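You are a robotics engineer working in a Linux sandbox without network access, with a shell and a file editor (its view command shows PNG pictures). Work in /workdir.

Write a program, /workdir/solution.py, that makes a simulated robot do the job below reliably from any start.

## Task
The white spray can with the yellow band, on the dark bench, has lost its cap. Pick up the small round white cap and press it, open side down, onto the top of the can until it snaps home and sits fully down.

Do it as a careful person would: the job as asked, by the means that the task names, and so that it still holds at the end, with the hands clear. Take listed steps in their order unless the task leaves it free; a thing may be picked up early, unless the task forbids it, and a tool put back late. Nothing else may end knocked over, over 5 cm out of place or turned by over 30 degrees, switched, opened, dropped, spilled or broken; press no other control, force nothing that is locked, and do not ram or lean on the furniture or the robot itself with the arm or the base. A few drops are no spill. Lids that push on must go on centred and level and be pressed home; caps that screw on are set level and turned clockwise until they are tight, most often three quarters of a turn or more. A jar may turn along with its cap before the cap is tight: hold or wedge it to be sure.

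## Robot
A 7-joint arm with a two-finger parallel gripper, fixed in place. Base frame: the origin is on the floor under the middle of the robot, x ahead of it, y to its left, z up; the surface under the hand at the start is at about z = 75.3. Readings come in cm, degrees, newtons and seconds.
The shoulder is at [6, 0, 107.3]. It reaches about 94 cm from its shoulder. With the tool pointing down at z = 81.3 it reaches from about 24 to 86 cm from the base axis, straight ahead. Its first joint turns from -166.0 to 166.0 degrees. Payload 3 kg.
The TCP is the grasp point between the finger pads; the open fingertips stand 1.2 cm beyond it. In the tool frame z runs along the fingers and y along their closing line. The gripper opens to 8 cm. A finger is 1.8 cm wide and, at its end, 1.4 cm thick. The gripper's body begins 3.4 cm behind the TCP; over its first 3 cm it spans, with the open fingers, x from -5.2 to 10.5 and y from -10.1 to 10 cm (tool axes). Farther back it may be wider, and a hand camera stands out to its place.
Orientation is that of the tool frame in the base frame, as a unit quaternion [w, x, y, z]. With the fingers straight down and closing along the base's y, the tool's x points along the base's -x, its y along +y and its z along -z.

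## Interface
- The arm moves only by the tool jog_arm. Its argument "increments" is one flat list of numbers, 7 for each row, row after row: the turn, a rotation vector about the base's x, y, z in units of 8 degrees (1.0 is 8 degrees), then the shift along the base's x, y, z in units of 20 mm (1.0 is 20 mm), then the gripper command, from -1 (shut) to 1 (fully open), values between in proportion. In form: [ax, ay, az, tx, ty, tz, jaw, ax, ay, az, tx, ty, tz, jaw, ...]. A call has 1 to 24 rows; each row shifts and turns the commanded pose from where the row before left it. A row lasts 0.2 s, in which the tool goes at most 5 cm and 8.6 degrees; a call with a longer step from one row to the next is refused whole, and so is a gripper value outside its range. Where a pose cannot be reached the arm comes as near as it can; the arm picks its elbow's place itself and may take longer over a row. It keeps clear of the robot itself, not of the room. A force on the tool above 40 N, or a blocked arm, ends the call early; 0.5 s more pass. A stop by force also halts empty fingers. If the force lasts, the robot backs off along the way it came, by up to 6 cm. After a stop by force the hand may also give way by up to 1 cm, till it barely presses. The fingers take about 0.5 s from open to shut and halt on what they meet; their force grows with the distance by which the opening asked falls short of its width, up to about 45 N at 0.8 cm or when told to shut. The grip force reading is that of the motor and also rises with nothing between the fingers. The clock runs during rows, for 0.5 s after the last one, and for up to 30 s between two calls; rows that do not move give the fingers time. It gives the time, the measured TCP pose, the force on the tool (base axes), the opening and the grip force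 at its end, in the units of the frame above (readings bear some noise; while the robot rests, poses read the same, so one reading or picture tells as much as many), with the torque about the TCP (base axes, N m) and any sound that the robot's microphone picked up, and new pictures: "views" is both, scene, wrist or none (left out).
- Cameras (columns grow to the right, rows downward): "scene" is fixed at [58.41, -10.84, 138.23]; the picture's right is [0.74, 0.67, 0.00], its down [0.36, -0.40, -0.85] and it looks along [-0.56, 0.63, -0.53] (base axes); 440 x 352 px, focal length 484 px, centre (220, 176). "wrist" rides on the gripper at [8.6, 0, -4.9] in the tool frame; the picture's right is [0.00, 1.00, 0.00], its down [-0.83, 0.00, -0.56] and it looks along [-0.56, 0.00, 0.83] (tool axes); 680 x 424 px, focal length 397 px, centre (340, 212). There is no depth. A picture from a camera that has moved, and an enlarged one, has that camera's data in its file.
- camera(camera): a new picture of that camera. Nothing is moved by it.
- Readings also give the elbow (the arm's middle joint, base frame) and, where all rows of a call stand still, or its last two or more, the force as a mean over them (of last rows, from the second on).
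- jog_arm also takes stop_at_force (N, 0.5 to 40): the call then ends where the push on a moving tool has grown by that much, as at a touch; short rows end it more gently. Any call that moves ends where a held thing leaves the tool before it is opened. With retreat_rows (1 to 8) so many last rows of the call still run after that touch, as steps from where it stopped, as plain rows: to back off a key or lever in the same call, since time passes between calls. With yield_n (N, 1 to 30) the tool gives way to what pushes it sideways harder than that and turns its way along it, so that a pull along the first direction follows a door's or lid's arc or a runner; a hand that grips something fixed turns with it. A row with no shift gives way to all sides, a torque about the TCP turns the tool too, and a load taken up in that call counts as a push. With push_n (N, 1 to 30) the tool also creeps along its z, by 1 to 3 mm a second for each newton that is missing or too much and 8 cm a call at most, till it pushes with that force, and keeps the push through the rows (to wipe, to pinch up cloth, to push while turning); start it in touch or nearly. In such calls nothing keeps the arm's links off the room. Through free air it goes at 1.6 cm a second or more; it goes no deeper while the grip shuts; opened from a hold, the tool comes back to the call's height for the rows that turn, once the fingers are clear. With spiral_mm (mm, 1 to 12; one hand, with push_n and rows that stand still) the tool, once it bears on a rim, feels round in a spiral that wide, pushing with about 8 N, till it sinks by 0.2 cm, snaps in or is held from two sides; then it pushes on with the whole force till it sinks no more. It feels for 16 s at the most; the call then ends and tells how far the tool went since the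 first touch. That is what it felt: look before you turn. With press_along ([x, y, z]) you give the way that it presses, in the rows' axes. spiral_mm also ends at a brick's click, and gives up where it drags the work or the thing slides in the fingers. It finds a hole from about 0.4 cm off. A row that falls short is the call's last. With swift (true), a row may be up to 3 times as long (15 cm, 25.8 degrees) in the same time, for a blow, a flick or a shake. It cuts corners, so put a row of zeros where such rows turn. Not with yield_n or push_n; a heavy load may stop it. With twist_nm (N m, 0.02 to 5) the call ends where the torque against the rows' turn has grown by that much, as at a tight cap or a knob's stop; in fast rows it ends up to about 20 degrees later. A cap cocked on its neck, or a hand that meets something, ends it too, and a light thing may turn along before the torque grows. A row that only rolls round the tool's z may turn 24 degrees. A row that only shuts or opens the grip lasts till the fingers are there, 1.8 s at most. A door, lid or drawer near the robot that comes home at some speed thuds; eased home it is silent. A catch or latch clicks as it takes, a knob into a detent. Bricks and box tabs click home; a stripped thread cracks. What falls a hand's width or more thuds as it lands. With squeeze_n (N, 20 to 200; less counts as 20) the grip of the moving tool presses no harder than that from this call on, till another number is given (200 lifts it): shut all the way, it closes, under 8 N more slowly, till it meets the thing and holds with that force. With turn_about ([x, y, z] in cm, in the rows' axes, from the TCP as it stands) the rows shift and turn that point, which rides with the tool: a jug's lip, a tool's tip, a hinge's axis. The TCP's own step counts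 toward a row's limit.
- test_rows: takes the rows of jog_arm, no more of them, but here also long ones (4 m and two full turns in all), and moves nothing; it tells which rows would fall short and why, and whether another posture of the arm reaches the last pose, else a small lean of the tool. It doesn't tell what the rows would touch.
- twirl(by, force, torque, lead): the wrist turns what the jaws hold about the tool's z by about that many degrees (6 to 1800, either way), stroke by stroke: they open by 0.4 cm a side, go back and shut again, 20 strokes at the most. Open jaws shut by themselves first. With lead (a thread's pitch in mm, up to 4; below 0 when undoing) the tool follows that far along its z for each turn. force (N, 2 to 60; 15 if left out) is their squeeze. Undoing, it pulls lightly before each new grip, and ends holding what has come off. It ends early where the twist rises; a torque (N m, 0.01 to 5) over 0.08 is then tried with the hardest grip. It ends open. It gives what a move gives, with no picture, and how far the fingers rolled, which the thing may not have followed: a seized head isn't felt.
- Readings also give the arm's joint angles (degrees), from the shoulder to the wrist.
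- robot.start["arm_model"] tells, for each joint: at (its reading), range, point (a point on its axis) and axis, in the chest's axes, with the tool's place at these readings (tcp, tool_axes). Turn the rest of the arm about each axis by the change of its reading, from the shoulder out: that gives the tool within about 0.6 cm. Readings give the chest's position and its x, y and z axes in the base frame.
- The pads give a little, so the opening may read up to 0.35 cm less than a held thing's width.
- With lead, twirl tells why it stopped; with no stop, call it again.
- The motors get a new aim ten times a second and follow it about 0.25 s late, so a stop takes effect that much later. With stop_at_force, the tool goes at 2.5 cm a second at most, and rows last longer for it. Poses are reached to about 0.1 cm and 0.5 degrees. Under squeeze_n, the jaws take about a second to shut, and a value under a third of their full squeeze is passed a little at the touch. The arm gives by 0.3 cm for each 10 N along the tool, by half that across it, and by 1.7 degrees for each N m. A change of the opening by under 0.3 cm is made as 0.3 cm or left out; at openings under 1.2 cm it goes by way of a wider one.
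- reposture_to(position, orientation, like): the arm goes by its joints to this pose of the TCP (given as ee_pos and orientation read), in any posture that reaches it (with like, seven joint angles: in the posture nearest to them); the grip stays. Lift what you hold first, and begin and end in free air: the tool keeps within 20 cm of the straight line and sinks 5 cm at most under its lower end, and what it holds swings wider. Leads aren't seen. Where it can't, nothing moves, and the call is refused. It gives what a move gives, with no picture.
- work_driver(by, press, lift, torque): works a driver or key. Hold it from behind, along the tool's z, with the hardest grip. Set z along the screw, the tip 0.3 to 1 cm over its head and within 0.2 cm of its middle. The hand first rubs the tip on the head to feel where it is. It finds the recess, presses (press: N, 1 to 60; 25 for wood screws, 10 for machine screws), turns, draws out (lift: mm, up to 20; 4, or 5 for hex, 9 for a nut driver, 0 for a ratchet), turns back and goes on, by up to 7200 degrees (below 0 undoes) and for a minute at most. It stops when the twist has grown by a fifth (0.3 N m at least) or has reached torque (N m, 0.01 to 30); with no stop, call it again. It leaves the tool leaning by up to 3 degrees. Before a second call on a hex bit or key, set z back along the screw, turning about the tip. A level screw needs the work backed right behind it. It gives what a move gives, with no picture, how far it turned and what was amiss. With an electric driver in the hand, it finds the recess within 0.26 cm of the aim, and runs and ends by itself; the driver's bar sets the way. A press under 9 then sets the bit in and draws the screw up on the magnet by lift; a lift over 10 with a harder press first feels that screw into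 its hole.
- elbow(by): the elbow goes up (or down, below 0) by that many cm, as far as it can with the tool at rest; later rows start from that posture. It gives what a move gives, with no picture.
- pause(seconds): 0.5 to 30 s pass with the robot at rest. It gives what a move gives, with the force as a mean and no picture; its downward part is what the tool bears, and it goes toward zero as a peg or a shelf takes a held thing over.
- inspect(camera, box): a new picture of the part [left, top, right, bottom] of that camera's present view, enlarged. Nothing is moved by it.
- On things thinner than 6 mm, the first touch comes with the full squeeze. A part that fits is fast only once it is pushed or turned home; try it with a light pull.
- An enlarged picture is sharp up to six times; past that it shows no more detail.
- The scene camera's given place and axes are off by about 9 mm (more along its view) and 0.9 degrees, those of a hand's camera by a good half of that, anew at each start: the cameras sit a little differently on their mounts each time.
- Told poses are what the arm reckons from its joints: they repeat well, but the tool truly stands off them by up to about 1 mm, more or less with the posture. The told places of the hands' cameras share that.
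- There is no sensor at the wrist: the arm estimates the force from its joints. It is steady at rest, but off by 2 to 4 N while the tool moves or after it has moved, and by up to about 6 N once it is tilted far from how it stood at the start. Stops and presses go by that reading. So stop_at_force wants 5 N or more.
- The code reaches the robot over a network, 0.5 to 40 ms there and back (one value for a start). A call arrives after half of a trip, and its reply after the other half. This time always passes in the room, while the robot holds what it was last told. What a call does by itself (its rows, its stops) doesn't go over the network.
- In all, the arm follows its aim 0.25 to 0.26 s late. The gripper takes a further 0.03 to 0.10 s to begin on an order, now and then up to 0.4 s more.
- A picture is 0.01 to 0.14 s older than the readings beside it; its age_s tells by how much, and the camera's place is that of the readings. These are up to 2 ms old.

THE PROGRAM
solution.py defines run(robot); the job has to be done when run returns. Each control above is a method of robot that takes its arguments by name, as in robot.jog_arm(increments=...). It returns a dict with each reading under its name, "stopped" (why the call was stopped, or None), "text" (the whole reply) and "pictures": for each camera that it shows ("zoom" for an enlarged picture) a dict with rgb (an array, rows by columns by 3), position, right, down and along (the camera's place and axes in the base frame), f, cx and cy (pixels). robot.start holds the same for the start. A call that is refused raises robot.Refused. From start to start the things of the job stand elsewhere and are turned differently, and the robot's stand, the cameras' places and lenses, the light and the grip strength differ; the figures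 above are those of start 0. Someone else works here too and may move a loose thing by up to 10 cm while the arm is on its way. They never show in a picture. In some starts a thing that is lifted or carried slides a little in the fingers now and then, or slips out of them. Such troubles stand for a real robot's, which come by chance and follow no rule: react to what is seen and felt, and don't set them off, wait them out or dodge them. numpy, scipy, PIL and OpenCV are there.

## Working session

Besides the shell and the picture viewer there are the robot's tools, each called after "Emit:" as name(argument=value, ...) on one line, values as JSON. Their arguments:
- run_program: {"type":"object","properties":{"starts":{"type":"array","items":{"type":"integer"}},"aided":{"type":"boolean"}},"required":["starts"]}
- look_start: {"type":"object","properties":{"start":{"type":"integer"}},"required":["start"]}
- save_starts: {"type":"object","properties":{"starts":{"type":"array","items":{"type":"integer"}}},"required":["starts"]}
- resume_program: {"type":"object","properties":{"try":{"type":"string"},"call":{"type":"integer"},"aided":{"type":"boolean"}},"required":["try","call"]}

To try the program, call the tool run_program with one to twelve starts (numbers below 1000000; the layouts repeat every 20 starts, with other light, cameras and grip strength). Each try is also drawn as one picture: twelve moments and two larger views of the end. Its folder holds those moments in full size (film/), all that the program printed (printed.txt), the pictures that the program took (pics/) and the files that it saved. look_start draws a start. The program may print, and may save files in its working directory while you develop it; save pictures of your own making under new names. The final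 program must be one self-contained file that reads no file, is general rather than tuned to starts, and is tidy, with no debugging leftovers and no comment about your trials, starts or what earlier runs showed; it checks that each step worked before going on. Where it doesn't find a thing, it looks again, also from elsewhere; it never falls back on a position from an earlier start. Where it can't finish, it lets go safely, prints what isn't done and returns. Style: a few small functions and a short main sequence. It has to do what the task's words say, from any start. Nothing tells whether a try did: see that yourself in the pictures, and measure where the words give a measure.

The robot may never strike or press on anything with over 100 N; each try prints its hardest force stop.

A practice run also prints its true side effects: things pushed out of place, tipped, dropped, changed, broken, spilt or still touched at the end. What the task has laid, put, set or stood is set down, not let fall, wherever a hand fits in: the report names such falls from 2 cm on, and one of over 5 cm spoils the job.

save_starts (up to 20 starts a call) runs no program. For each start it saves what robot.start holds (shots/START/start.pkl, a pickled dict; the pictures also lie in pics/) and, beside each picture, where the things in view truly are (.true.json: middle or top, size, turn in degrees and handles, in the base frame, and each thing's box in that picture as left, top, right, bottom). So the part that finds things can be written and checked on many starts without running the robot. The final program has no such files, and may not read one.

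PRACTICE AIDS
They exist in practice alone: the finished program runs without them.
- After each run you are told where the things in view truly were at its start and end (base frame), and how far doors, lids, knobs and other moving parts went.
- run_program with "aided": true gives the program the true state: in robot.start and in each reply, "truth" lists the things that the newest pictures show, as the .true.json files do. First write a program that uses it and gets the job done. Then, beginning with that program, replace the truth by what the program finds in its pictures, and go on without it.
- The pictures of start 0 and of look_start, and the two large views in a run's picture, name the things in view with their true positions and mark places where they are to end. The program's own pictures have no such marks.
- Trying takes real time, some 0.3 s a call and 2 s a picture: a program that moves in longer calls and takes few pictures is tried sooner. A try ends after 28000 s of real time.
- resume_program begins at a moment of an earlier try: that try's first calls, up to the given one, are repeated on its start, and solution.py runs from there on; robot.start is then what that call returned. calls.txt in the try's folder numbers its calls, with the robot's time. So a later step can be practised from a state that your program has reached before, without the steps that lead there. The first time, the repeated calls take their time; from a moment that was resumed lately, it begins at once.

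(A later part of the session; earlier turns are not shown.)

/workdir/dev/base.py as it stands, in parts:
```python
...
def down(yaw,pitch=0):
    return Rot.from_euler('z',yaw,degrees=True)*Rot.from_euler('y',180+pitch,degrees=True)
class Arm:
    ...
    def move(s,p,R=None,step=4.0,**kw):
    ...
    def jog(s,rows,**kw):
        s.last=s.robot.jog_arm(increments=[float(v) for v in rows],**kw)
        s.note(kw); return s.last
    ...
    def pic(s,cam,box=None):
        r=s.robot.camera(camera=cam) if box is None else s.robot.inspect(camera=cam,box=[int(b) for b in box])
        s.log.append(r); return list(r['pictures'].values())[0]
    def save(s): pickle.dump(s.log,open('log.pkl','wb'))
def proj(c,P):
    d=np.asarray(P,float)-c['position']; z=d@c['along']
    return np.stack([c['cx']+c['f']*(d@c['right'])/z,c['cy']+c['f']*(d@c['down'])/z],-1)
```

Emit:
run_program(starts=[0], aided=true)

```text
start 0: the program ran to its end; ended at 25 s after 17 calls; force stops 0; side effects: none; picture: runs/002_start0/film.png
truly, at the start (base frame, cm): spray can middle [23.3, 34.7, 83.0], turned 58.0 degrees; spray can cap middle [26.1, 67.6, 77.6], turned 48.0 degrees; counting tray middle [26.1, 67.6, 77.0], turned 48.0 degrees; cotton rag middle [39.6, 55.7, 75.4], its own corners [[42.6, 43.4, 75.4], [51.8, 58.6, 75.4], [36.6, 67.7, 75.4], [27.5, 52.8, 75.4]], 100% lying open; piercing punch middle [-13.9, 66.7, 87.2], turned -155.0 degrees; piercing punch middle [-7.9, 73.2, 87.2], turned 48.0 degrees; piercing punch middle [-1.9, 80.2, 87.2], turned 8.0 degrees; piercing punch middle [-19.1, 59.8, 87.2], turned 43.0 degrees; piercing punch middle [4.4, 86.3, 87.2], turned 8.0 degrees
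truly, at the end (base frame, cm): spray can middle [23.3, 34.7, 83.0], turned 58.0 degrees; cotton rag middle [39.6, 55.7, 75.4], its own corners [[42.6, 43.4, 75.4], [51.8, 58.6, 75.4], [36.6, 67.7, 75.4], [27.5, 52.8, 75.4]], 100% lying open; spray can cap middle [26.2, 67.8, 77.6], turned 48.0 degrees; counting tray middle [26.1, 67.6, 77.0], turned 48.0 degrees
's z of: [90.0, -260.0]
   aim [ 26.1  67.6 100.8] err [ 1.3  -1.05  1.94] [-6.76  6.16  0.19]
-- {'views': 'both'} | time: 13.5 | ee_pos: [27.29, 66.51, 86.37] | orientation: [-0.074, -0.406, 0.91, -0.032] | contact_force: [2.0, 2.3, -0.9] | ft_torque: [-0.28, 0.23, 0.09] | width: 8.0 | gripper_force: 0.1 | joint angles: [47.0, 50.7, 33.4, 80.0, -23.6, 65.6, 35.5] | joints allow a turn about the tool's z of: [90.0, -260.0]
   aim [26.1 67.6 84.4] err [ 1.19 -1.09  1.97] [-6.81  6.26  0.09]
-- {'views': 'both'} | time: 14.8 | ee_pos: [27.29, 66.72, 80.7] | orientation: [-0.074, -0.407, 0.91, -0.024] | contact_force: [-4.2, 0.6, 9.6] | ft_torque: [0.08, 0.08, 0.21] | width: 8.0 | gripper_force: 0.0 | joint angles: [47.3, 56.4, 32.8, 79.3, -26.4, 60.6, 36.0] | joints allow a turn about the tool's z of: [110.0, -260.0]
   aim [26.1 67.6 78.2] err [ 1.19 -0.88  2.5 ] [-5.97  6.64  0.19]
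-- {'squeeze_n': 20, 'views': 'both'} | time: 19.6 | ee_pos: [27.48, 66.66, 80.8] | orientation: [-0.069, -0.403, 0.912, -0.032] | contact_force: [3.6, -1.3, 12.4] | mean force: [-0.09, 1.35, 11.61] | ft_torque: [-0.08, 0.32, 0.22] | width: 0.0 | gripper_force: 34.5 | joint angles: [47.9, 56.3, 32.1, 78.8, -26.7, 61.4, 36.8] | joints allow a turn about the tool's z of: [110.0, -260.0]
-- {'views': 'both'} | time: 21.3 | ee_pos: [27.32, 66.51, 102.79] | orientation: [-0.072, -0.404, 0.911, -0.035] | contact_force: [1.0, 0.8, -2.2] | ft_torque: [-0.1, 0.27, 0.06] | width: 0.0 | gripper_force: 34.7 | joint angles: [46.8, 40.7, 36.6, 71.4, -18.7, 82.9, 33.9] | joints allow a turn about the tool's z of: [90.0, -260.0]
   aim [ 26.1  67.6 100.8] err [ 1.22 -1.09  1.99] [-7.03  5.91 -0.17]
-- {'views': 'both'} | time: 23.7 | ee_pos: [24.52, 33.57, 102.75] | orientation: [-0.075, -0.404, 0.911, -0.031] | contact_force: [-0.6, 2.9, 1.0] | ft_torque: [-0.32, 0.1, 0.02] | width: 0.0 | gripper_force: 34.6 | joint angles: [22.8, -25.1, 35.6, 144.8, 17.0, 66.5, -1.5] | joints allow a turn about the tool's z of: [120.0, -220.0]
   aim [ 23.3  34.7 100.8] err [ 1.22 -1.13  1.95] [-6.75  6.41 -0.17]
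-- {'views': 'both'} | time: 24.6 | ee_pos: [24.56, 33.6, 96.72] | orientation: [-0.076, -0.405, 0.911, -0.034] | contact_force: [2.2, 3.2, 1.5] | ft_torque: [-0.27, 0.37, 0.02] | width: 0.0 | gripper_force: 34.9 | joint angles: [21.8, -18.3, 38.8, 149.1, 15.7, 55.9, 0.2] | joints allow a turn about the tool's z of: [130.0, -220.0]
   aim [23.3 34.7 94.8] err [ 1.26 -1.1   1.92] [-7.11  6.38 -0.06]
```

```bash
cd /workdir/runs/002_start0; ls . pics; cut -c1-600 printed.txt | head -22; cat calls.txt | cut -c1-200
```

```text
.:
calls.txt
film
film.png
log.pkl
pics
printed.txt
solution.py

pics:
000_scene.json
000_scene.png
000_wrist.json
000_wrist.png
001_zoom.json
001_zoom.png
002_zoom.json
002_zoom.png
003_scene.json
003_scene.png
003_wrist.json
003_wrist.png
004_scene.json
004_scene.png
004_wrist.json
004_wrist.png
005_zoom.json
005_zoom.png
007_scene.json
007_scene.png
007_wrist.json
007_wrist.png
008_zoom.json
008_zoom.png
010_scene.json
010_scene.png
010_wrist.json
010_wrist.png
011_scene.json
011_scene.png
011_wrist.json
011_wrist.png
012_zoom.json
012_zoom.png
013_scene.json
013_scene.png
013_wrist.json
013_wrist.png
014_scene.json
014_scene.png
014_wrist.json
014_wrist.png
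015_scene.json
015_scene.png
015_wrist.json
015_wrist.png
016_scene.json
016_scene.png
016_wrist.json
016_wrist.png
017_scene.json
017_scene.png
017_wrist.json
017_wrist.png
dict_keys(['stopped', 'text', 'time', 'ee_pos', 'orientation', 'contact_force', 'ft_torque', 'width', 'gripper_force', 'joint angles', 'elbow', 'chest position', 'chest axes', 'truth', 'pictures', 'arm_model'])
[{'name': 'spray can', 'centre': [23.3, 34.7, 83.0], 'size': [6.2, 6.2, 15.5], 'yaw': 58.0, 'tilt': 0, 'foot_top_z': [75.3, 90.8]}, {'name': 'spray can cap', 'centre': [26.1, 67.6, 77.6], 'size': [5.9, 5.8, 3.7], 'yaw': 48.0, 'tilt': 0, 'foot_top_z': [75.7, 79.4]}, {'name': 'counting tray', 'centre': [26.1, 67.6, 77.0], 'size': [16.0, 12.0, 3.5], 'yaw': 48.0, 'tilt': 0, 'foot_top_z': [75.3, 78.8]}, {'name': 'cotton rag', 'centre': [39.6, 55.7, 75.4], 'corners': [[36.6, 67.7, 75.4], [27.5, 52.8, 75.4], [42.6, 43.4, 75.4], [51.8, 58.6, 75.4]], 'top_z': 75.8, 'own_corners': [[42.6, 43.4, 75.4], [
-- {'views': 'both'} | time: 2.0 | ee_pos: [23.23, 34.74, 100.79] | orientation: [0.001, -0.407, 0.913, 0.002] | contact_force: [0.4, 1.2, -1.4] | ft_torque: [-0.05, 0.08, 0.05] | width: 8.0 | gripper_force: 0.0 | joint angles: [75.7, -23.9, -12.3, 152.9, -6.4, 50.4, 20.5] | joints allow a turn about the tool's z of: [130.0, -270.0]
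   aim [ 23.3  34.7 100.8] err [-0.07  0.04 -0.01] [ 0.26 -0.01  0.05]
-- {'views': 'both'} | time: 2.9 | ee_pos: [23.34, 34.68, 94.78] | orientation: [0.001, -0.406, 0.914, -0.001] | contact_force: [0.9, 2.0, 0.6] | ft_torque: [-0.19, 0.22, 0.01] | width: 8.0 | gripper_force: 0.2 | joint angles: [75.3, -16.3, -12.5, 156.6, -5.7, 39.4, 19.8] | joints allow a turn about the tool's z of: [110.0, -270.0]
   aim [23.3 34.7 94.8] err [ 0.04 -0.02 -0.02] [-0.06 -0.15 -0.1 ]
-- {} | time: 5.7 | ee_pos: [23.32, 34.68, 104.85] | orientation: [0.0, 0.344, 0.939, 0.001] | contact_force: [-0.4, 1.3, 0.9] | ft_torque: [-0.12, 0.05, -0.06] | width: 8.0 | gripper_force: 0.0 | joint angles: [61.6, -26.8, 1.7, 149.3, 0.9, 57.3, 103.1] | joints allow a turn about the tool's z of: [40.0, -360.0]
   aim [ 23.3  34.7 104.8] err [ 0.02 -0.02  0.05] [ 0.11 -0.04 -0.24]
-- {'views': 'both'} | time: 7.4 | ee_pos: [18.49, 38.81, 97.68] | orientation: [0.289, 0.328, 0.893, -0.106] | contact_force: [0.3, 2.9, 0.2] | ft_torque: [-0.18, 0.02, 0.0] | width: 8.0 | gripper_force: 0.1 | joint angles: [2.3, -28.9, 80.0, 140.4, -3.6, 62.8, 118.8] | out of reach, approached as far as the arm can: row 5 (row 5: the arm would meet the robot's body; short by 0.5 cm and 2.0 degrees) | joints allow a turn about the tool's z of: [0.0, -340.0]
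   aim [17.17 39.84 95.8 ] err [ 1.318 -1.032  1.88 ] [ 5.91  6.97 -0.33]
-- {} | time: 9.2 | ee_pos: [24.6, 33.66, 106.67] | orientation: [-0.077, 0.341, 0.936, 0.03] | contact_force: [0.6, 3.0, -2.9] | ft_torque: [-0.36, 0.18, 0.05] | width: 8.0 | gripper_force: 0.2 | joint angles: [25.1, -33.7, 29.5, 147.9, 28.2, 64.8, 77.6] | joints allow a turn about the tool's z of: [50.0, -360.0]
   aim [ 23.3  34.7 104.8] err [ 1.3  -1.04  1.87] [ 6.26  7.13 -0.03]
-- {'views': 'both'} | time: 11.9 | ee_pos: [27.4, 66.55, 102.74] | orientation: [-0.073, -0.407, 0.91, -0.032] | contact_force: [0.4, 1.3, 1.0] | ft_torque: [-0.13, 0.02, 0.0] | width: 8.0 | gripper_force: 0.1 | joint angles: [45.6, 41.3, 38.4, 71.4, -19.7, 82.9, 33.9] | joints allow a turn about the tool's z of: [90.0, -260.0]
   aim [ 26.1  67.6 100.8] err [ 1.3  -1.05  1.94] [-6.76  6.16  0.19]
-- {'views': 'both'} | time: 13.5 | ee_pos: [27.29, 66.51, 86.37] | orientation: [-0.074, -0.406, 0.91, -0.032] | contact_force: [2.0, 2.3, -0.9] | ft_torque: [-0.28, 0.23, 0.09] | width: 8.0 | gripper_force: 0.1 | joint angles: [47.0, 50.7, 33.4, 80.0, -23.6, 65.6, 35.5] | joints allow a turn about the tool's z of: [90.0, -260.0]
   aim [26.1 67.6 84.4] err [ 1.19 -1.09  1.97] [-6.81  6.26  0.09]
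-- {'views': 'both'} | time: 14.8 | ee_pos: [27.29, 66.72, 80.7] | orientation: [-0.074, -0.407, 0.91, -0.024] | contact_force: [-4.2, 0.6, 9.6] | ft_torque: [0.08, 0.08, 0.21] | width: 8.0 | gripper_force: 0.0 | joint angles: [47.3, 56.4, 32.8, 79.3, -26.4, 60.6, 36.0] | joints allow a turn about the tool's z of: [110.0, -260.0]
   aim [26.1 67.6 78.2] err [ 1.19 -0.88  2.5 ] [-5.97  6.64  0.19]
-- {'squeeze_n': 20, 'views': 'both'} | time: 19.6 | ee_pos: [27.48, 66.66, 80.8] | orientation: [-0.069, -0.403, 0.912, -0.032] | contact_force: [3.6, -1.3, 12.4] | mean force: [-0.09, 1.35, 11.61] | ft_torque: [-0.08, 0.32, 0.22] | width: 0.0 | gripper_force: 34.5 | joint angles: [47.9, 56.3, 32.1, 78.8, -26.7, 61.4, 36.8] | joints allow a turn about the tool's z of: [110.0, -260.0]
-- {'views': 'both'} | time: 21.3 | ee_pos: [27.32, 66.51, 102.79] | orientation: [-0.072, -0.404, 0.911, -0.035] | contact_force: [1.0, 0.8, -2.2] | ft_torque: [-0.1, 0.27, 0.06] | width: 0.0 | gripper_force: 34.7 | joint angles: [46.8, 40.7, 36.6, 71.4, -18.7, 82.9, 33.9] | joints allow a turn about the tool's z of: [90.0, -260.0]
   aim [ 26.1  67.6 100.8] err [ 1.22 -1.09  1.99] [-7.03  5.91 -0.17]
-- {'views': 'both'} | time: 23.7 | ee_pos: [24.52, 33.57, 102.75] | orientation: [-0.075, -0.404, 0.911, -0.031] | contact_force: [-0.6, 2.9, 1.0] | ft_torque: [-0.32, 0.1, 0.02] | width: 0.0 | gripper_force: 34.6 | joint angles: [22.8, -25.1, 35.6, 144.8, 17.0, 66.5, -1.5] | joints allow a turn about the tool's z of: [120.0, -220.0]
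1 0.0 s inspect
2 0.1 s inspect
3 2.0 s jog_arm
4 2.9 s jog_arm
5 3.0 s inspect
6 5.7 s jog_arm
7 7.4 s jog_arm
8 7.5 s inspect
9 9.2 s jog_arm
10 11.9 s jog_arm
11 13.5 s jog_arm
12 13.5 s inspect
13 14.8 s jog_arm
14 19.6 s jog_arm
15 21.3 s jog_arm
16 23.7 s jog_arm
17 24.6 s jog_arm
```

View /workdir/runs/002_start0/film.png

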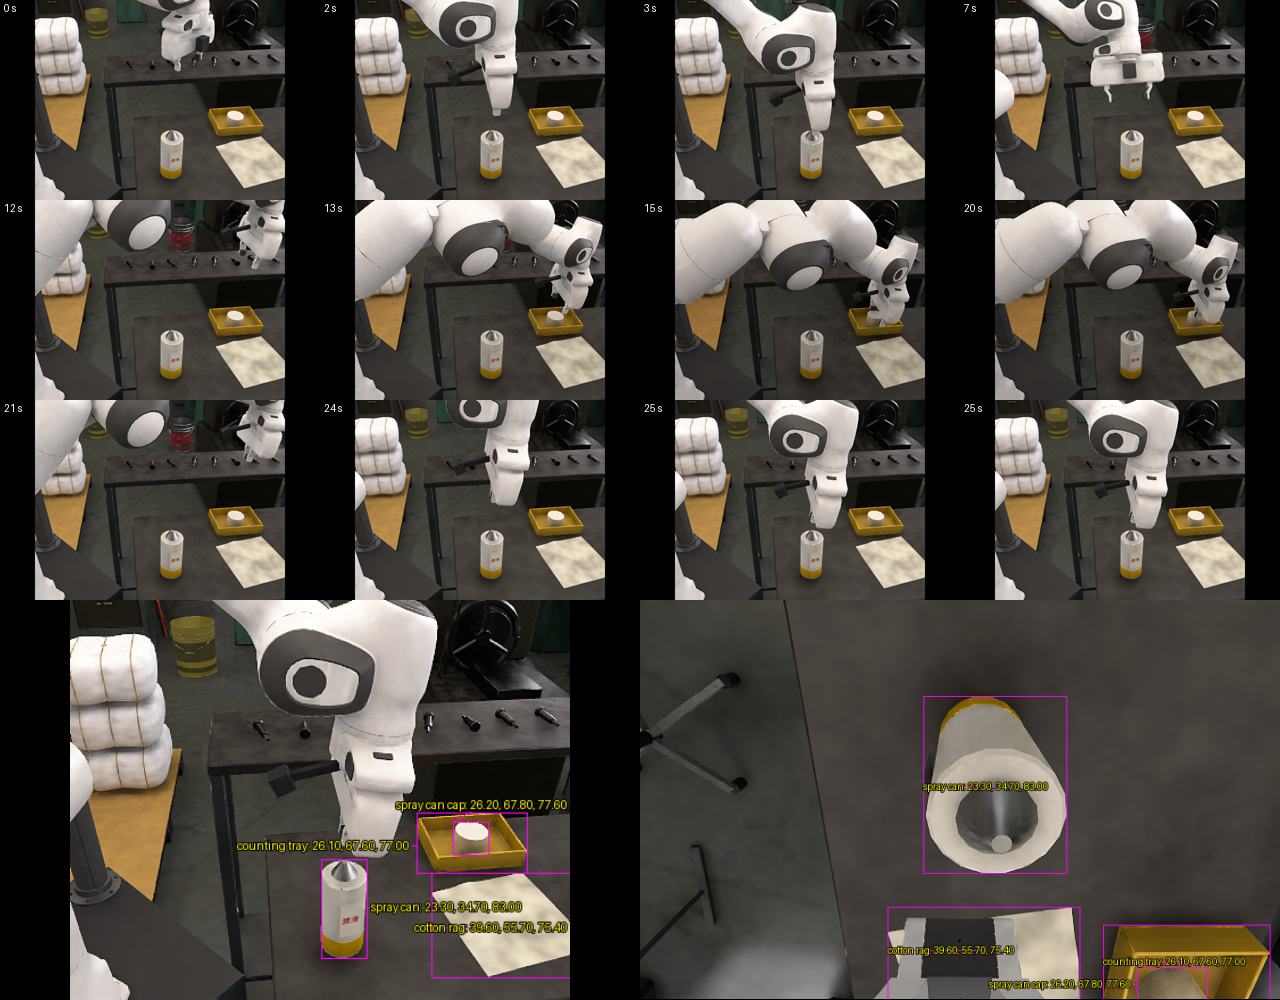

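```bash
cd /workdir; cat > dev/mont.py <<'E'
import sys
from PIL import Image
out,cols,w=sys.argv[1],int(sys.argv[2]),int(sys.argv[3])
ims=[Image.open(f).convert('RGB') for f in sys.argv[4:]]
print([i.size for i in ims])
ims=[i.resize((w,int(i.size[1]*w/i.size[0])),Image.LANCZOS) for i in ims]
h=max(i.size[1] for i in ims)
W=Image.new('RGB',(w*cols,h*((len(ims)+cols-1)//cols)))
for k,i in enumerate(ims): W.paste(i,(w*(k%cols),h*(k//cols)))
W.save(out)
E
cd runs/002_start0/pics; python3 /workdir/dev/mont.py /workdir/pics/a.png 2 700 001_zoom.png 002_zoom.png 005_zoom.png 008_zoom.png; cat 001_zoom.json 005_zoom.json 008_zoom.json
```

```text
[(440, 352), (440, 352), (680, 424), (680, 424)]
{"position": [58.41, -10.84, 138.23], "right": [0.7439, 0.6683, 0.0], "down": [0.3573, -0.3978, -0.8451], "along": [-0.5647, 0.6287, -0.5347], "f": 1702.1, "cx": 128.5, "cy": -172.5, "age_s": 0.063}{"position": [17.45, 28.34, 99.62], "right": [-0.7412, 0.6713, -0.0019], "down": [0.5537, 0.613, 0.5637], "along": [0.3796, 0.4167, -0.826], "f": 841.6, "cx": 344.2, "cy": 150.5, "age_s": 0.048}{"position": [11.01, 45.28, 96.53], "right": [0.6465, 0.7628, 0.0001], "down": [0.259, -0.2195, 0.9406], "along": [0.7176, -0.6082, -0.3395], "f": 935.1, "cx": 347.1, "cy": 306.2, "age_s": 0.022}
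```

View /workdir/pics/a.png

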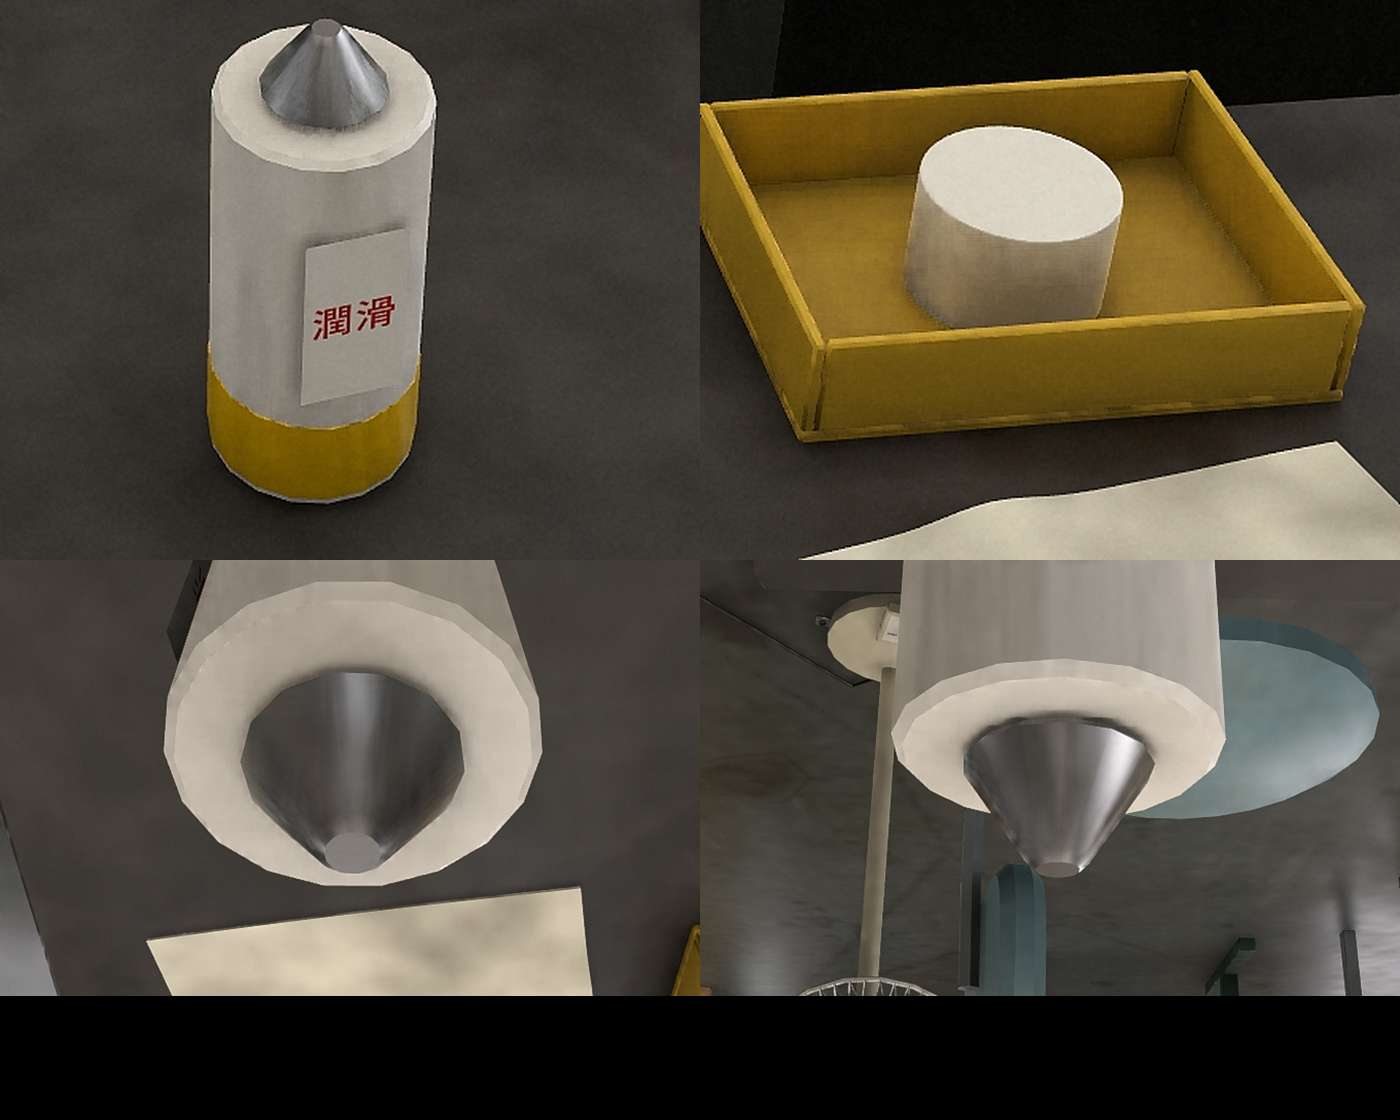

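```bash
cd /workdir; cat > dev/e2.py <<'E'
def run(robot):
    a=Arm(robot)
    T={t['name']:t for t in robot.start['truth']}
    can=np.array(T['spray can']['centre']); cap=np.array(T['spray can cap']['centre'])
    top=T['spray can']['foot_top_z'][1]; ct=T['spray can cap']['foot_top_z'][1]
    def tr():
        print('      TRUTH',[(t['name'],t['centre'],t['tilt'],t['foot_top_z']) for t in a.last.get('truth',[]) if 'spray' in t['name']])
    yaw=48
    a.move([cap[0],cap[1],top+10],down(138),views='both')
    r=a.move([cap[0],cap[1],ct+5],views='both')
    a.move([cap[0],cap[1],ct-1.0],step=2,views='both');tr()
    a.jaw=-1; a.jog([0,0,0,0,0,0,-1]*2,squeeze_n=20,views='both');tr()
    a.move([cap[0],cap[1],top+10],views='both');tr()
    a.move([can[0],can[1],top+10],down(56),views='both');tr()
    a.move([can[0],can[1],top+4],views='both');tr()
    z=top-2.5+2.7
    for h in [1.5,1.0,.8,.6,.4,.2,0,-.2,-.4,-.6]:
        a.move([can[0],can[1],z+h],step=.5,views='wrist');tr()
    a.jaw=1; a.jog([0,0,0,0,0,0,1]*2,views='both');tr()
    a.move([can[0],can[1],top+4],views='both');tr()
    a.jaw=-1; a.jog([0,0,0,0,0,0,-1]*2,views='both');tr()
    z=top+1.2+1.2
    for h in [.6,.4,.2,0,-.2,-.4,-.6,-.8,-1.0,-1.2]:
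        a.move([can[0],can[1],z+h],step=.5,views='wrist');tr()
        if a.last['contact_force'][2]>30: break
    a.move([can[0],can[1],top+10],views='both');tr()
    u=proj(robot.start['pictures']['scene'],can+[0,0,6]); a.pic('scene',[u[0]-40,u[1]-32,u[0]+40,u[1]+32])
    a.save()
E
cat dev/base.py dev/e2.py > solution.py
```

```text
(no output)
```

Emit:
run_program(starts=[0], aided=true)

```text
start 0: the program ran to its end; ended at 38 s after 31 calls; force stops 0; side effects: none; picture: runs/003_start0/film.png
truly, at the start (base frame, cm): spray can middle [23.3, 34.7, 83.0], turned 58.0 degrees; spray can cap middle [26.1, 67.6, 77.6], turned 48.0 degrees; counting tray middle [26.1, 67.6, 77.0], turned 48.0 degrees; cotton rag middle [39.6, 55.7, 75.4], its own corners [[42.6, 43.4, 75.4], [51.8, 58.6, 75.4], [36.6, 67.7, 75.4], [27.5, 52.8, 75.4]], 100% lying open; piercing punch middle [-13.9, 66.7, 87.2], turned -155.0 degrees; piercing punch middle [-7.9, 73.2, 87.2], turned 48.0 degrees; piercing punch middle [-1.9, 80.2, 87.2], turned 8.0 degrees; piercing punch middle [-19.1, 59.8, 87.2], turned 43.0 degrees; piercing punch middle [4.4, 86.3, 87.2], turned 8.0 degrees
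truly, at the end (base frame, cm): spray can middle [23.2, 34.7, 83.0], turned 58.0 degrees; spray can cap middle [23.2, 34.7, 90.5], turned -35.0 degrees; cotton rag middle [39.6, 55.7, 75.4], its own corners [[42.6, 43.4, 75.4], [51.8, 58.6, 75.4], [36.6, 67.7, 75.4], [27.5, 52.8, 75.4]], 100% lying open; counting tray middle [26.1, 67.6, 77.0], turned 48.0 degrees
0.0] | contact_force: [-3.2, -0.3, 17.2] | ft_torque: [-0.38, 0.16, 0.08] | width: 0.0 | gripper_force: 25.7 | joint angles: [59.3, -14.1, 4.5, 157.2, 1.7, 36.6, 6.3] | joints allow a turn about the tool's z of: [120.0, -260.0]
   aim [23.3 34.7 92.8] err [0.01 0.06 0.76] [ 0.16 -0.3   0.05]
      TRUTH [('spray can', [23.3, 34.7, 83.0], 0, [75.3, 90.8]), ('spray can cap', [23.3, 34.8, 90.5], 0, [88.6, 92.4])]
-- {'views': 'wrist'} | time: 35.0 | ee_pos: [23.28, 34.77, 93.55] | orientation: [0.004, -0.47, 0.883, 0.001] | contact_force: [-2.5, -2.1, 22.4] | ft_torque: [-0.41, 0.11, 0.13] | width: 0.0 | gripper_force: 25.3 | joint angles: [59.3, -14.1, 4.6, 157.2, 1.6, 36.5, 6.4] | joints allow a turn about the tool's z of: [120.0, -260.0]
   aim [23.3 34.7 92.6] err [-0.02  0.07  0.95] [ 0.32 -0.35  0.05]
      TRUTH [('spray can', [23.2, 34.7, 83.0], 0, [75.3, 90.8]), ('spray can cap', [23.3, 34.8, 90.5], 0, [88.6, 92.4])]
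-- {'views': 'wrist'} | time: 35.7 | ee_pos: [23.3, 34.75, 93.55] | orientation: [0.004, -0.47, 0.883, 0.001] | contact_force: [-3.6, -2.3, 27.3] | ft_torque: [-0.43, 0.19, 0.12] | width: 0.0 | gripper_force: 25.5 | joint angles: [59.3, -14.1, 4.6, 157.3, 1.7, 36.4, 6.3] | joints allow a turn about the tool's z of: [120.0, -260.0]
   aim [23.3 34.7 92.4] err [0.   0.05 1.15] [ 0.32 -0.35  0.05]
      TRUTH [('spray can', [23.3, 34.7, 83.0], 0, [75.3, 90.8]), ('spray can cap', [23.3, 34.8, 90.5], 0, [88.6, 92.4])]
-- {'views': 'wrist'} | time: 36.5 | ee_pos: [23.31, 34.77, 93.55] | orientation: [0.004, -0.47, 0.883, 0.002] | contact_force: [-4.5, -2.8, 32.1] | ft_torque: [-0.47, 0.2, 0.11] | width: 0.0 | gripper_force: 26.1 | joint angles: [59.2, -14.1, 4.6, 157.3, 1.7, 36.3, 6.3] | joints allow a turn about the tool's z of: [120.0, -260.0]
   aim [23.3 34.7 92.2] err [0.01 0.07 1.35] [ 0.42 -0.3   0.05]
      TRUTH [('spray can', [23.3, 34.7, 83.0], 0, [75.3, 90.8]), ('spray can cap', [23.3, 34.8, 90.5], 0, [88.6, 92.4])]
-- {'views': 'both'} | time: 37.6 | ee_pos: [23.23, 34.65, 100.82] | orientation: [0.003, -0.469, 0.883, 0.0] | contact_force: [-1.5, 1.4, -1.7] | ft_torque: [-0.15, -0.06, 0.12] | width: 0.0 | gripper_force: 25.7 | joint angles: [58.9, -23.7, 4.8, 153.1, 2.3, 50.3, 5.8] | joints allow a turn about the tool's z of: [140.0, -260.0]
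   aim [ 23.3  34.7 100.8] err [-0.07 -0.05  0.02] [ 0.16 -0.3  -0.05]
      TRUTH [('spray can', [23.2, 34.7, 83.0], 0, [75.3, 90.8]), ('spray can cap', [23.2, 34.7, 90.5], 0, [88.6, 92.3])]
```

```bash
cd /workdir/runs/; d=$(ls -d */ | tail -1); echo $d; sed -e 's/| joint angles: [^|]*//; s/| joints allow[^|]*//; s/| orientation: [^|]*//' $d/printed.txt
```

```text
003_start0/
-- {'views': 'both'} | time: 4.1 | ee_pos: [26.1, 67.51, 100.87] | contact_force: [0.8, 1.6, -1.3] | ft_torque: [-0.25, 0.11, 0.06] | width: 8.0 | gripper_force: 0.0 
   aim [ 26.1  67.6 100.8] err [ 0.   -0.09  0.07] [0.19 0.17 0.16]
-- {'views': 'both'} | time: 5.8 | ee_pos: [26.04, 67.51, 84.33] | contact_force: [1.4, 0.9, 0.3] | ft_torque: [-0.1, 0.18, -0.04] | width: 8.0 | gripper_force: 0.2 
   aim [26.1 67.6 84.4] err [-0.06 -0.09 -0.07] [ 0.12  0.32 -0.09]
-- {'views': 'both'} | time: 7.0 | ee_pos: [26.03, 67.58, 78.47] | contact_force: [2.6, -0.1, 0.3] | ft_torque: [0.03, 0.39, 0.04] | width: 8.0 | gripper_force: 0.0 
   aim [26.1 67.6 78.4] err [-0.07 -0.02  0.07] [ 0.23  0.28 -0.09]
      TRUTH [('spray can', [23.3, 34.7, 83.0], 0, [75.3, 90.8]), ('spray can cap', [26.1, 67.6, 77.6], 0, [75.7, 79.4])]
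-- {'squeeze_n': 20, 'views': 'both'} | time: 8.9 | ee_pos: [26.02, 67.6, 78.44] | contact_force: [1.9, 3.2, -0.9] | mean force: [1.72, 2.88, -1.09] | ft_torque: [-0.3, 0.25, 0.15] | width: 5.93 | gripper_force: 18.0 
      TRUTH [('spray can', [23.3, 34.7, 83.0], 0, [75.3, 90.8]), ('spray can cap', [26.1, 67.5, 77.6], 0, [75.7, 79.4])]
-- {'views': 'both'} | time: 10.6 | ee_pos: [26.05, 67.55, 100.74] | contact_force: [-0.9, 2.0, -2.0] | ft_torque: [-0.3, -0.11, 0.09] | width: 5.93 | gripper_force: 19.0 
   aim [ 26.1  67.6 100.8] err [-0.05 -0.05 -0.06] [-0.11  0.04  0.06]
      TRUTH [('spray can', [23.3, 34.7, 83.0], 0, [75.3, 90.8]), ('spray can cap', [26.0, 67.5, 99.9], 0, [98.0, 101.8])]
-- {'views': 'both'} | time: 13.4 | ee_pos: [23.28, 34.68, 100.75] | contact_force: [1.1, 1.7, -0.7] | ft_torque: [-0.16, 0.17, 0.0] | width: 5.93 | gripper_force: 18.4 
   aim [ 23.3  34.7 100.8] err [-0.02 -0.02 -0.05] [-0.04 -0.41 -0.05]
      TRUTH [('spray can', [23.3, 34.7, 83.0], 0, [75.3, 90.8]), ('spray can cap', [23.2, 34.6, 99.9], 0, [98.0, 101.8])]
-- {'views': 'both'} | time: 14.3 | ee_pos: [23.22, 34.68, 94.77] | contact_force: [-0.5, 2.0, -1.3] | ft_torque: [-0.29, -0.06, 0.14] | width: 5.93 | gripper_force: 19.1 
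   aim [23.3 34.7 94.8] err [-0.08 -0.02 -0.03] [ 0.01 -0.26  0.05]
      TRUTH [('spray can', [23.3, 34.7, 83.0], 0, [75.3, 90.8]), ('spray can cap', [23.1, 34.6, 93.9], 0, [92.0, 95.8])]
-- {'views': 'wrist'} | time: 15.9 | ee_pos: [23.24, 34.67, 92.45] | contact_force: [-1.2, 2.8, 0.5] | ft_torque: [-0.31, -0.08, 0.18] | width: 5.93 | gripper_force: 18.9 
   aim [23.3 34.7 92.5] err [-0.06 -0.03 -0.05] [ 0.01 -0.26  0.05]
      TRUTH [('spray can', [23.3, 34.7, 83.0], 0, [75.3, 90.8]), ('spray can cap', [23.1, 34.6, 91.6], 0, [89.7, 93.5])]
-- {'views': 'wrist'} | time: 16.6 | ee_pos: [23.25, 34.67, 92.01] | contact_force: [-0.1, 2.5, 0.8] | ft_torque: [-0.29, 0.05, 0.15] | width: 5.93 | gripper_force: 17.8 
   aim [23.3 34.7 92. ] err [-0.05 -0.03  0.01] [ 0.01 -0.26  0.05]
      TRUTH [('spray can', [23.3, 34.7, 83.0], 0, [75.3, 90.8]), ('spray can cap', [23.1, 34.6, 91.1], 0, [89.3, 93.0])]
-- {'views': 'wrist'} | time: 17.4 | ee_pos: [23.23, 34.65, 91.82] | contact_force: [0.9, 1.2, -0.4] | ft_torque: [-0.16, 0.17, 0.18] | width: 5.93 | gripper_force: 18.3 
   aim [23.3 34.7 91.8] err [-0.07 -0.05  0.02] [ 0.01 -0.26  0.05]
      TRUTH [('spray can', [23.3, 34.7, 83.0], 0, [75.3, 90.8]), ('spray can cap', [23.1, 34.6, 90.9], 0, [89.0, 92.8])]
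-- {'views': 'wrist'} | time: 18.1 | ee_pos: [23.26, 34.65, 91.59] | contact_force: [2.2, 2.3, 1.3] | ft_torque: [-0.24, 0.29, 0.14] | width: 5.93 | gripper_force: 18.7 
   aim [23.3 34.7 91.6] err [-0.04 -0.05 -0.01] [ 0.01 -0.26  0.05]
      TRUTH [('spray can', [23.3, 34.7, 83.0], 0, [75.3, 90.8]), ('spray can cap', [23.1, 34.6, 90.7], 0, [88.8, 92.6])]
-- {'views': 'wrist'} | time: 18.8 | ee_pos: [23.24, 34.66, 91.44] | contact_force: [0.1, 2.1, 1.1] | ft_torque: [-0.28, 0.05, 0.18] | width: 5.93 | gripper_force: 18.3 
   aim [23.3 34.7 91.4] err [-0.06 -0.04  0.04] [ 0.01 -0.26  0.05]
      TRUTH [('spray can', [23.3, 34.7, 83.0], 0, [75.3, 90.8]), ('spray can cap', [23.1, 34.6, 90.6], 0, [88.7, 92.5])]
-- {'views': 'wrist'} | time: 19.6 | ee_pos: [23.25, 34.68, 91.43] | contact_force: [-0.2, 1.4, 6.1] | ft_torque: [-0.34, 0.1, 0.19] | width: 5.93 | gripper_force: 17.9 
   aim [23.3 34.7 91.2] err [-0.05 -0.02  0.23] [ 0.01 -0.26  0.05]
      TRUTH [('spray can', [23.3, 34.7, 83.0], 0, [75.3, 90.8]), ('spray can cap', [23.1, 34.6, 90.6], 0, [88.7, 92.5])]
-- {'views': 'wrist'} | time: 20.3 | ee_pos: [23.27, 34.74, 91.23] | contact_force: [-1.0, 1.9, 4.5] | ft_torque: [-0.15, -0.01, 0.15] | width: 5.93 | gripper_force: 18.5 
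   aim [23.3 34.7 91. ] err [-0.03  0.04  0.23] [ 0.22 -0.4   0.05]
      TRUTH [('spray can', [23.3, 34.8, 83.0], 0, [75.3, 90.8]), ('spray can cap', [23.3, 34.9, 90.6], 2, [88.6, 92.6])]
-- {'views': 'wrist'} | time: 21.1 | ee_pos: [23.25, 34.73, 91.21] | contact_force: [-0.7, 0.0, 9.1] | ft_torque: [-0.09, -0.04, 0.14] | width: 5.93 | gripper_force: 18.8 
   aim [23.3 34.7 90.8] err [-0.05  0.03  0.41] [ 0.37 -0.45  0.05]
      TRUTH [('spray can', [23.2, 34.7, 83.0], 0, [75.3, 90.8]), ('spray can cap', [23.3, 34.8, 90.6], 1, [88.6, 92.5])]
-- {'views': 'wrist'} | time: 21.8 | ee_pos: [23.29, 34.73, 91.19] | contact_force: [-2.3, -0.3, 15.7] | ft_torque: [-0.23, 0.04, 0.02] | width: 5.93 | gripper_force: 17.8 
   aim [23.3 34.7 90.6] err [-0.01  0.03  0.59] [ 0.42 -0.55  0.1 ]
      TRUTH [('spray can', [23.3, 34.7, 83.0], 0, [75.3, 90.8]), ('spray can cap', [23.3, 34.8, 90.6], 1, [88.6, 92.5])]
-- {'views': 'wrist'} | time: 22.5 | ee_pos: [23.29, 34.76, 91.1] | contact_force: [-0.6, -0.7, 19.0] | ft_torque: [-0.24, 0.15, 0.09] | width: 5.93 | gripper_force: 18.4 | heard: snap
   aim [23.3 34.7 90.4] err [-0.01  0.06  0.7 ] [ 0.42 -0.55  0.1 ]
      TRUTH [('spray can', [23.3, 34.8, 83.1], 1, [75.3, 90.8]), ('spray can cap', [23.3, 34.9, 90.5], 1, [88.6, 92.4])]
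-- {'views': 'both'} | time: 24.1 | ee_pos: [23.27, 34.74, 91.09] | contact_force: [1.2, 2.2, 2.2] | mean force: [1.11, 1.99, 2.11] | ft_torque: [-0.32, 0.22, 0.08] | width: 8.0 | gripper_force: 0.1 
      TRUTH [('spray can', [23.2, 34.7, 83.0], 0, [75.3, 90.8]), ('spray can cap', [23.2, 34.7, 90.5], 0, [88.6, 92.3])]
-- {'views': 'both'} | time: 25.1 | ee_pos: [23.27, 34.73, 94.86] | contact_force: [1.4, 2.9, -1.0] | ft_torque: [-0.36, 0.26, -0.04] | width: 8.0 | gripper_force: 0.0 
   aim [23.3 34.7 94.8] err [-0.03  0.03  0.06] [ 0.16 -0.3   0.05]
      TRUTH [('spray can', [23.2, 34.7, 83.0], 0, [75.3, 90.8]), ('spray can cap', [23.2, 34.7, 90.5], 0, [88.6, 92.3])]
-- {'views': 'both'} | time: 29.6 | ee_pos: [23.26, 34.72, 94.81] | contact_force: [0.9, 2.5, -0.7] | mean force: [0.69, 2.19, -0.58] | ft_torque: [-0.3, 0.14, 0.05] | width: 0.0 | gripper_force: 25.9 
      TRUTH [('spray can', [23.2, 34.7, 83.0], 0, [75.3, 90.8]), ('spray can cap', [23.2, 34.7, 90.5], 0, [88.6, 92.3])]
-- {'views': 'wrist'} | time: 30.6 | ee_pos: [23.24, 34.72, 93.82] | contact_force: [0.5, 3.8, 1.7] | ft_torque: [-0.37, 0.1, 0.13] | width: 0.0 | gripper_force: 26.3 
   aim [23.3 34.7 93.8] err [-0.06  0.02  0.02] [ 0.11 -0.2   0.05]
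      TRUTH [('spray can', [23.2, 34.7, 83.0], 0, [75.3, 90.8]), ('spray can cap', [23.2, 34.7, 90.5], 0, [88.6, 92.3])]
-- {'views': 'wrist'} | time: 31.3 | ee_pos: [23.27, 34.68, 93.59] | contact_force: [-1.1, 0.3, 0.7] | ft_torque: [-0.04, -0.05, 0.16] | width: 0.0 | gripper_force: 25.9 
   aim [23.3 34.7 93.6] err [-0.03 -0.02 -0.01] [ 0.11 -0.2   0.05]
      TRUTH [('spray can', [23.2, 34.7, 83.0], 0, [75.3, 90.8]), ('spray can cap', [23.2, 34.7, 90.5], 0, [88.6, 92.3])]
-- {'views': 'wrist'} | time: 32.0 | ee_pos: [23.27, 34.69, 93.54] | contact_force: [-1.1, 0.8, 2.8] | ft_torque: [-0.2, 0.01, 0.11] | width: 0.0 | gripper_force: 25.8 
   aim [23.3 34.7 93.4] err [-0.03 -0.01  0.14] [ 0.11 -0.2   0.05]
      TRUTH [('spray can', [23.2, 34.7, 83.0], 0, [75.3, 90.8]), ('spray can cap', [23.2, 34.7, 90.5], 0, [88.6, 92.3])]
-- {'views': 'wrist'} | time: 32.8 | ee_pos: [23.25, 34.69, 93.54] | contact_force: [-1.8, -0.3, 6.8] | ft_torque: [-0.25, 0.03, 0.12] | width: 0.0 | gripper_force: 26.0 
   aim [23.3 34.7 93.2] err [-0.05 -0.01  0.34] [ 0.11 -0.2   0.05]
      TRUTH [('spray can', [23.2, 34.7, 83.0], 0, [75.3, 90.8]), ('spray can cap', [23.2, 34.7, 90.5], 0, [88.6, 92.3])]
-- {'views': 'wrist'} | time: 33.5 | ee_pos: [23.26, 34.73, 93.54] | contact_force: [-2.3, -1.2, 11.6] | ft_torque: [-0.28, 0.04, 0.13] | width: 0.0 | gripper_force: 26.0 
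   aim [23.3 34.7 93. ] err [-0.04  0.03  0.54] [ 0.16 -0.3   0.05]
      TRUTH [('spray can', [23.2, 34.7, 83.0], 0, [75.3, 90.8]), ('spray can cap', [23.2, 34.7, 90.5], 0, [88.6, 92.3])]
-- {'views': 'wrist'} | time: 34.3 | ee_pos: [23.31, 34.76, 93.56] | contact_force: [-3.2, -0.3, 17.2] | ft_torque: [-0.38, 0.16, 0.08] | width: 0.0 | gripper_force: 25.7 
   aim [23.3 34.7 92.8] err [0.01 0.06 0.76] [ 0.16 -0.3   0.05]
      TRUTH [('spray can', [23.3, 34.7, 83.0], 0, [75.3, 90.8]), ('spray can cap', [23.3, 34.8, 90.5], 0, [88.6, 92.4])]
-- {'views': 'wrist'} | time: 35.0 | ee_pos: [23.28, 34.77, 93.55] | contact_force: [-2.5, -2.1, 22.4] | ft_torque: [-0.41, 0.11, 0.13] | width: 0.0 | gripper_force: 25.3 
   aim [23.3 34.7 92.6] err [-0.02  0.07  0.95] [ 0.32 -0.35  0.05]
      TRUTH [('spray can', [23.2, 34.7, 83.0], 0, [75.3, 90.8]), ('spray can cap', [23.3, 34.8, 90.5], 0, [88.6, 92.4])]
-- {'views': 'wrist'} | time: 35.7 | ee_pos: [23.3, 34.75, 93.55] | contact_force: [-3.6, -2.3, 27.3] | ft_torque: [-0.43, 0.19, 0.12] | width: 0.0 | gripper_force: 25.5 
   aim [23.3 34.7 92.4] err [0.   0.05 1.15] [ 0.32 -0.35  0.05]
      TRUTH [('spray can', [23.3, 34.7, 83.0], 0, [75.3, 90.8]), ('spray can cap', [23.3, 34.8, 90.5], 0, [88.6, 92.4])]
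-- {'views': 'wrist'} | time: 36.5 | ee_pos: [23.31, 34.77, 93.55] | contact_force: [-4.5, -2.8, 32.1] | ft_torque: [-0.47, 0.2, 0.11] | width: 0.0 | gripper_force: 26.1 
   aim [23.3 34.7 92.2] err [0.01 0.07 1.35] [ 0.42 -0.3   0.05]
      TRUTH [('spray can', [23.3, 34.7, 83.0], 0, [75.3, 90.8]), ('spray can cap', [23.3, 34.8, 90.5], 0, [88.6, 92.4])]
-- {'views': 'both'} | time: 37.6 | ee_pos: [23.23, 34.65, 100.82] | contact_force: [-1.5, 1.4, -1.7] | ft_torque: [-0.15, -0.06, 0.12] | width: 0.0 | gripper_force: 25.7 
   aim [ 23.3  34.7 100.8] err [-0.07 -0.05  0.02] [ 0.16 -0.3  -0.05]
      TRUTH [('spray can', [23.2, 34.7, 83.0], 0, [75.3, 90.8]), ('spray can cap', [23.2, 34.7, 90.5], 0, [88.6, 92.3])]
```

```bash
cd /workdir/runs/003_start0/pics; python3 /workdir/dev/mont.py /workdir/pics/a.png 2 680 002_wrist.png 004_wrist.png 006_wrist.png 007_wrist.png 012_wrist.png 017_wrist.png 018_wrist.png 031_zoom.png
```

```text
Traceback (most recent call last):
  File "/workdir/dev/mont.py", line 4, in <module>
    ims=[Image.open(f).convert('RGB') for f in sys.argv[4:]]
         ~~~~~~~~~~^^^
FileNotFoundError: [Errno 2] No such file or directory: '031_zoom.png'
```

View /workdir/pics/a.png

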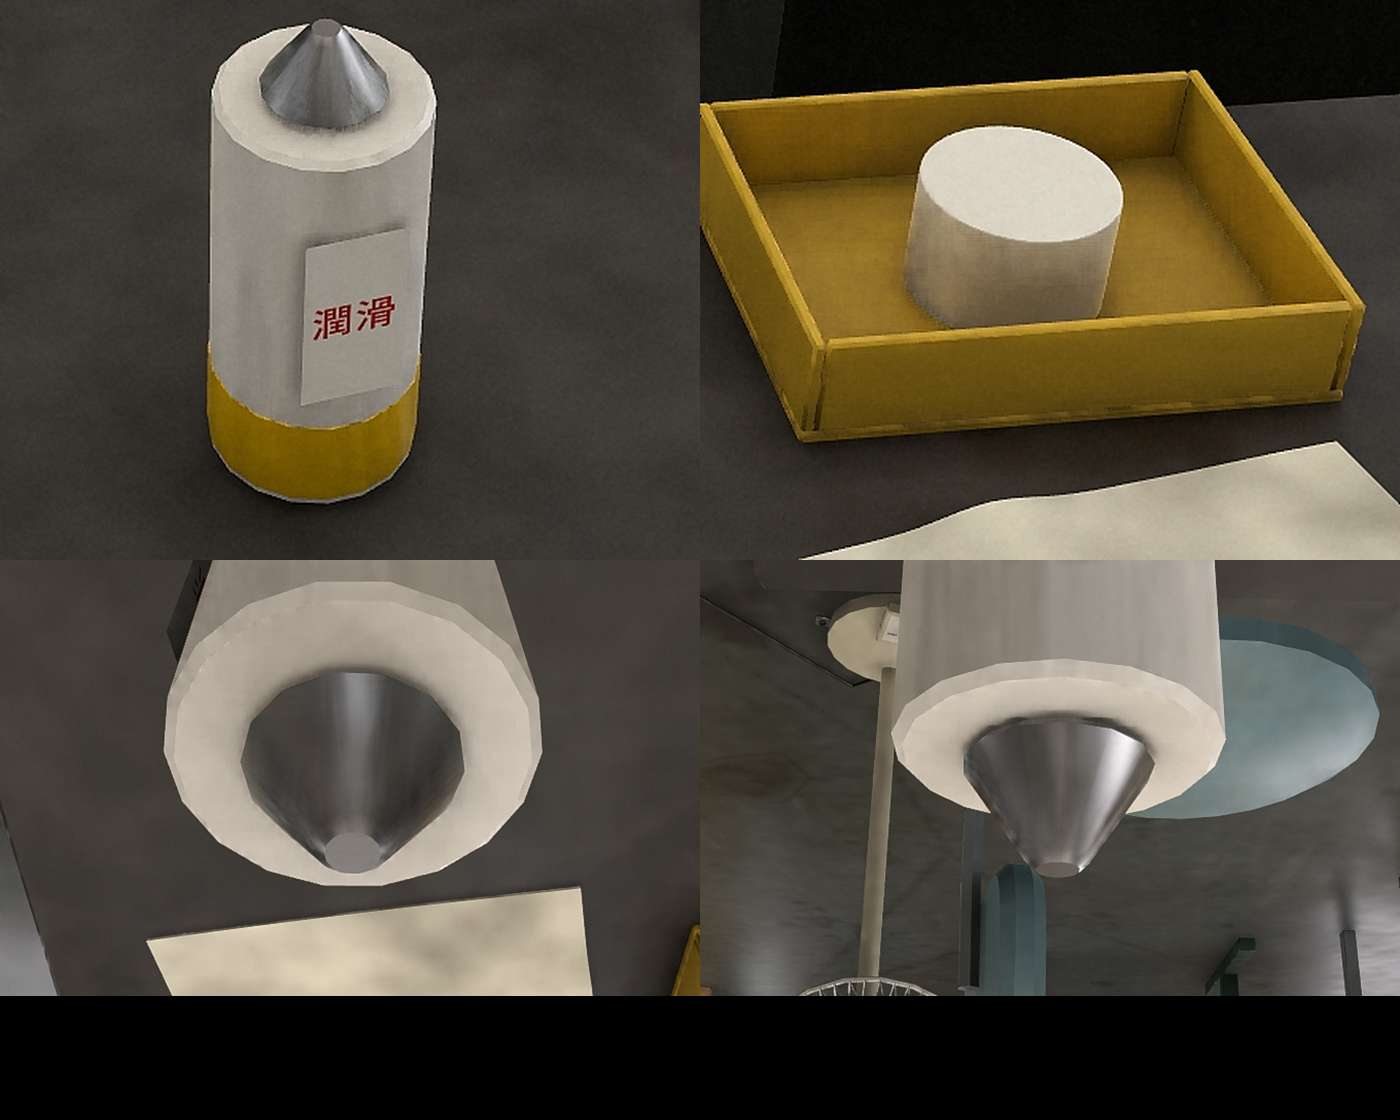

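```bash
cd /workdir/runs/003_start0/pics; ls *.png | tr '\n' ' '; cd ..; python3 - <<'E'
import pickle
from PIL import Image
L=pickle.load(open('log.pkl','rb'))
print(len(L)); print({k:v for k,v in L[16].items() if k not in('pictures','truth','text')})
W=Image.new('RGB',(1360,424*3))
for k,i in enumerate([1,3,5,6,16,30]):
    p=L[i]['pictures']; W.paste(Image.fromarray((p.get('wrist') or p['zoom'])['rgb']),(680*(k%2),424*(k//2)))
W.save('/workdir/pics/a.png')
E
```

```text
000_scene.png 000_wrist.png 001_scene.png 001_wrist.png 002_scene.png 002_wrist.png 003_scene.png 003_wrist.png 004_scene.png 004_wrist.png 005_scene.png 005_wrist.png 006_scene.png 006_wrist.png 007_scene.png 007_wrist.png 008_wrist.png 009_wrist.png 010_wrist.png 011_wrist.png 012_wrist.png 013_wrist.png 015_wrist.png 016_wrist.png 017_wrist.png 018_wrist.png 019_scene.png 019_wrist.png 020_scene.png 020_wrist.png 021_scene.png 021_wrist.png 022_wrist.png 023_wrist.png 024_wrist.png 025_wrist.png 026_wrist.png 027_wrist.png 028_wrist.png 030_wrist.png 031_wrist.png 032_scene.png 032_wrist.png 033_zoom.png 31
{'stopped': None, 'time': 22.5, 'ee_pos': [23.29, 34.76, 91.1], 'orientation': [0.006, -0.47, 0.882, 0.001], 'contact_force': [-0.6, -0.7, 19.0], 'ft_torque': [-0.24, 0.15, 0.09], 'width': 5.93, 'gripper_force': 18.4, 'joint angles': [59.6, -10.3, 4.3, 158.3, 0.9, 31.4, 7.0], 'elbow': [6.69, 2.38, 139.89], "joints allow a turn about the tool's z of": [120.0, -220.0], 'chest position': [-0.02, -0.04, 107.31], 'chest axes': [[1.0, 0.0, 0.0002], [0.0, 1.0, 0.0003], [-0.0002, -0.0003, 1.0]], 'heard': 'snap'}
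```

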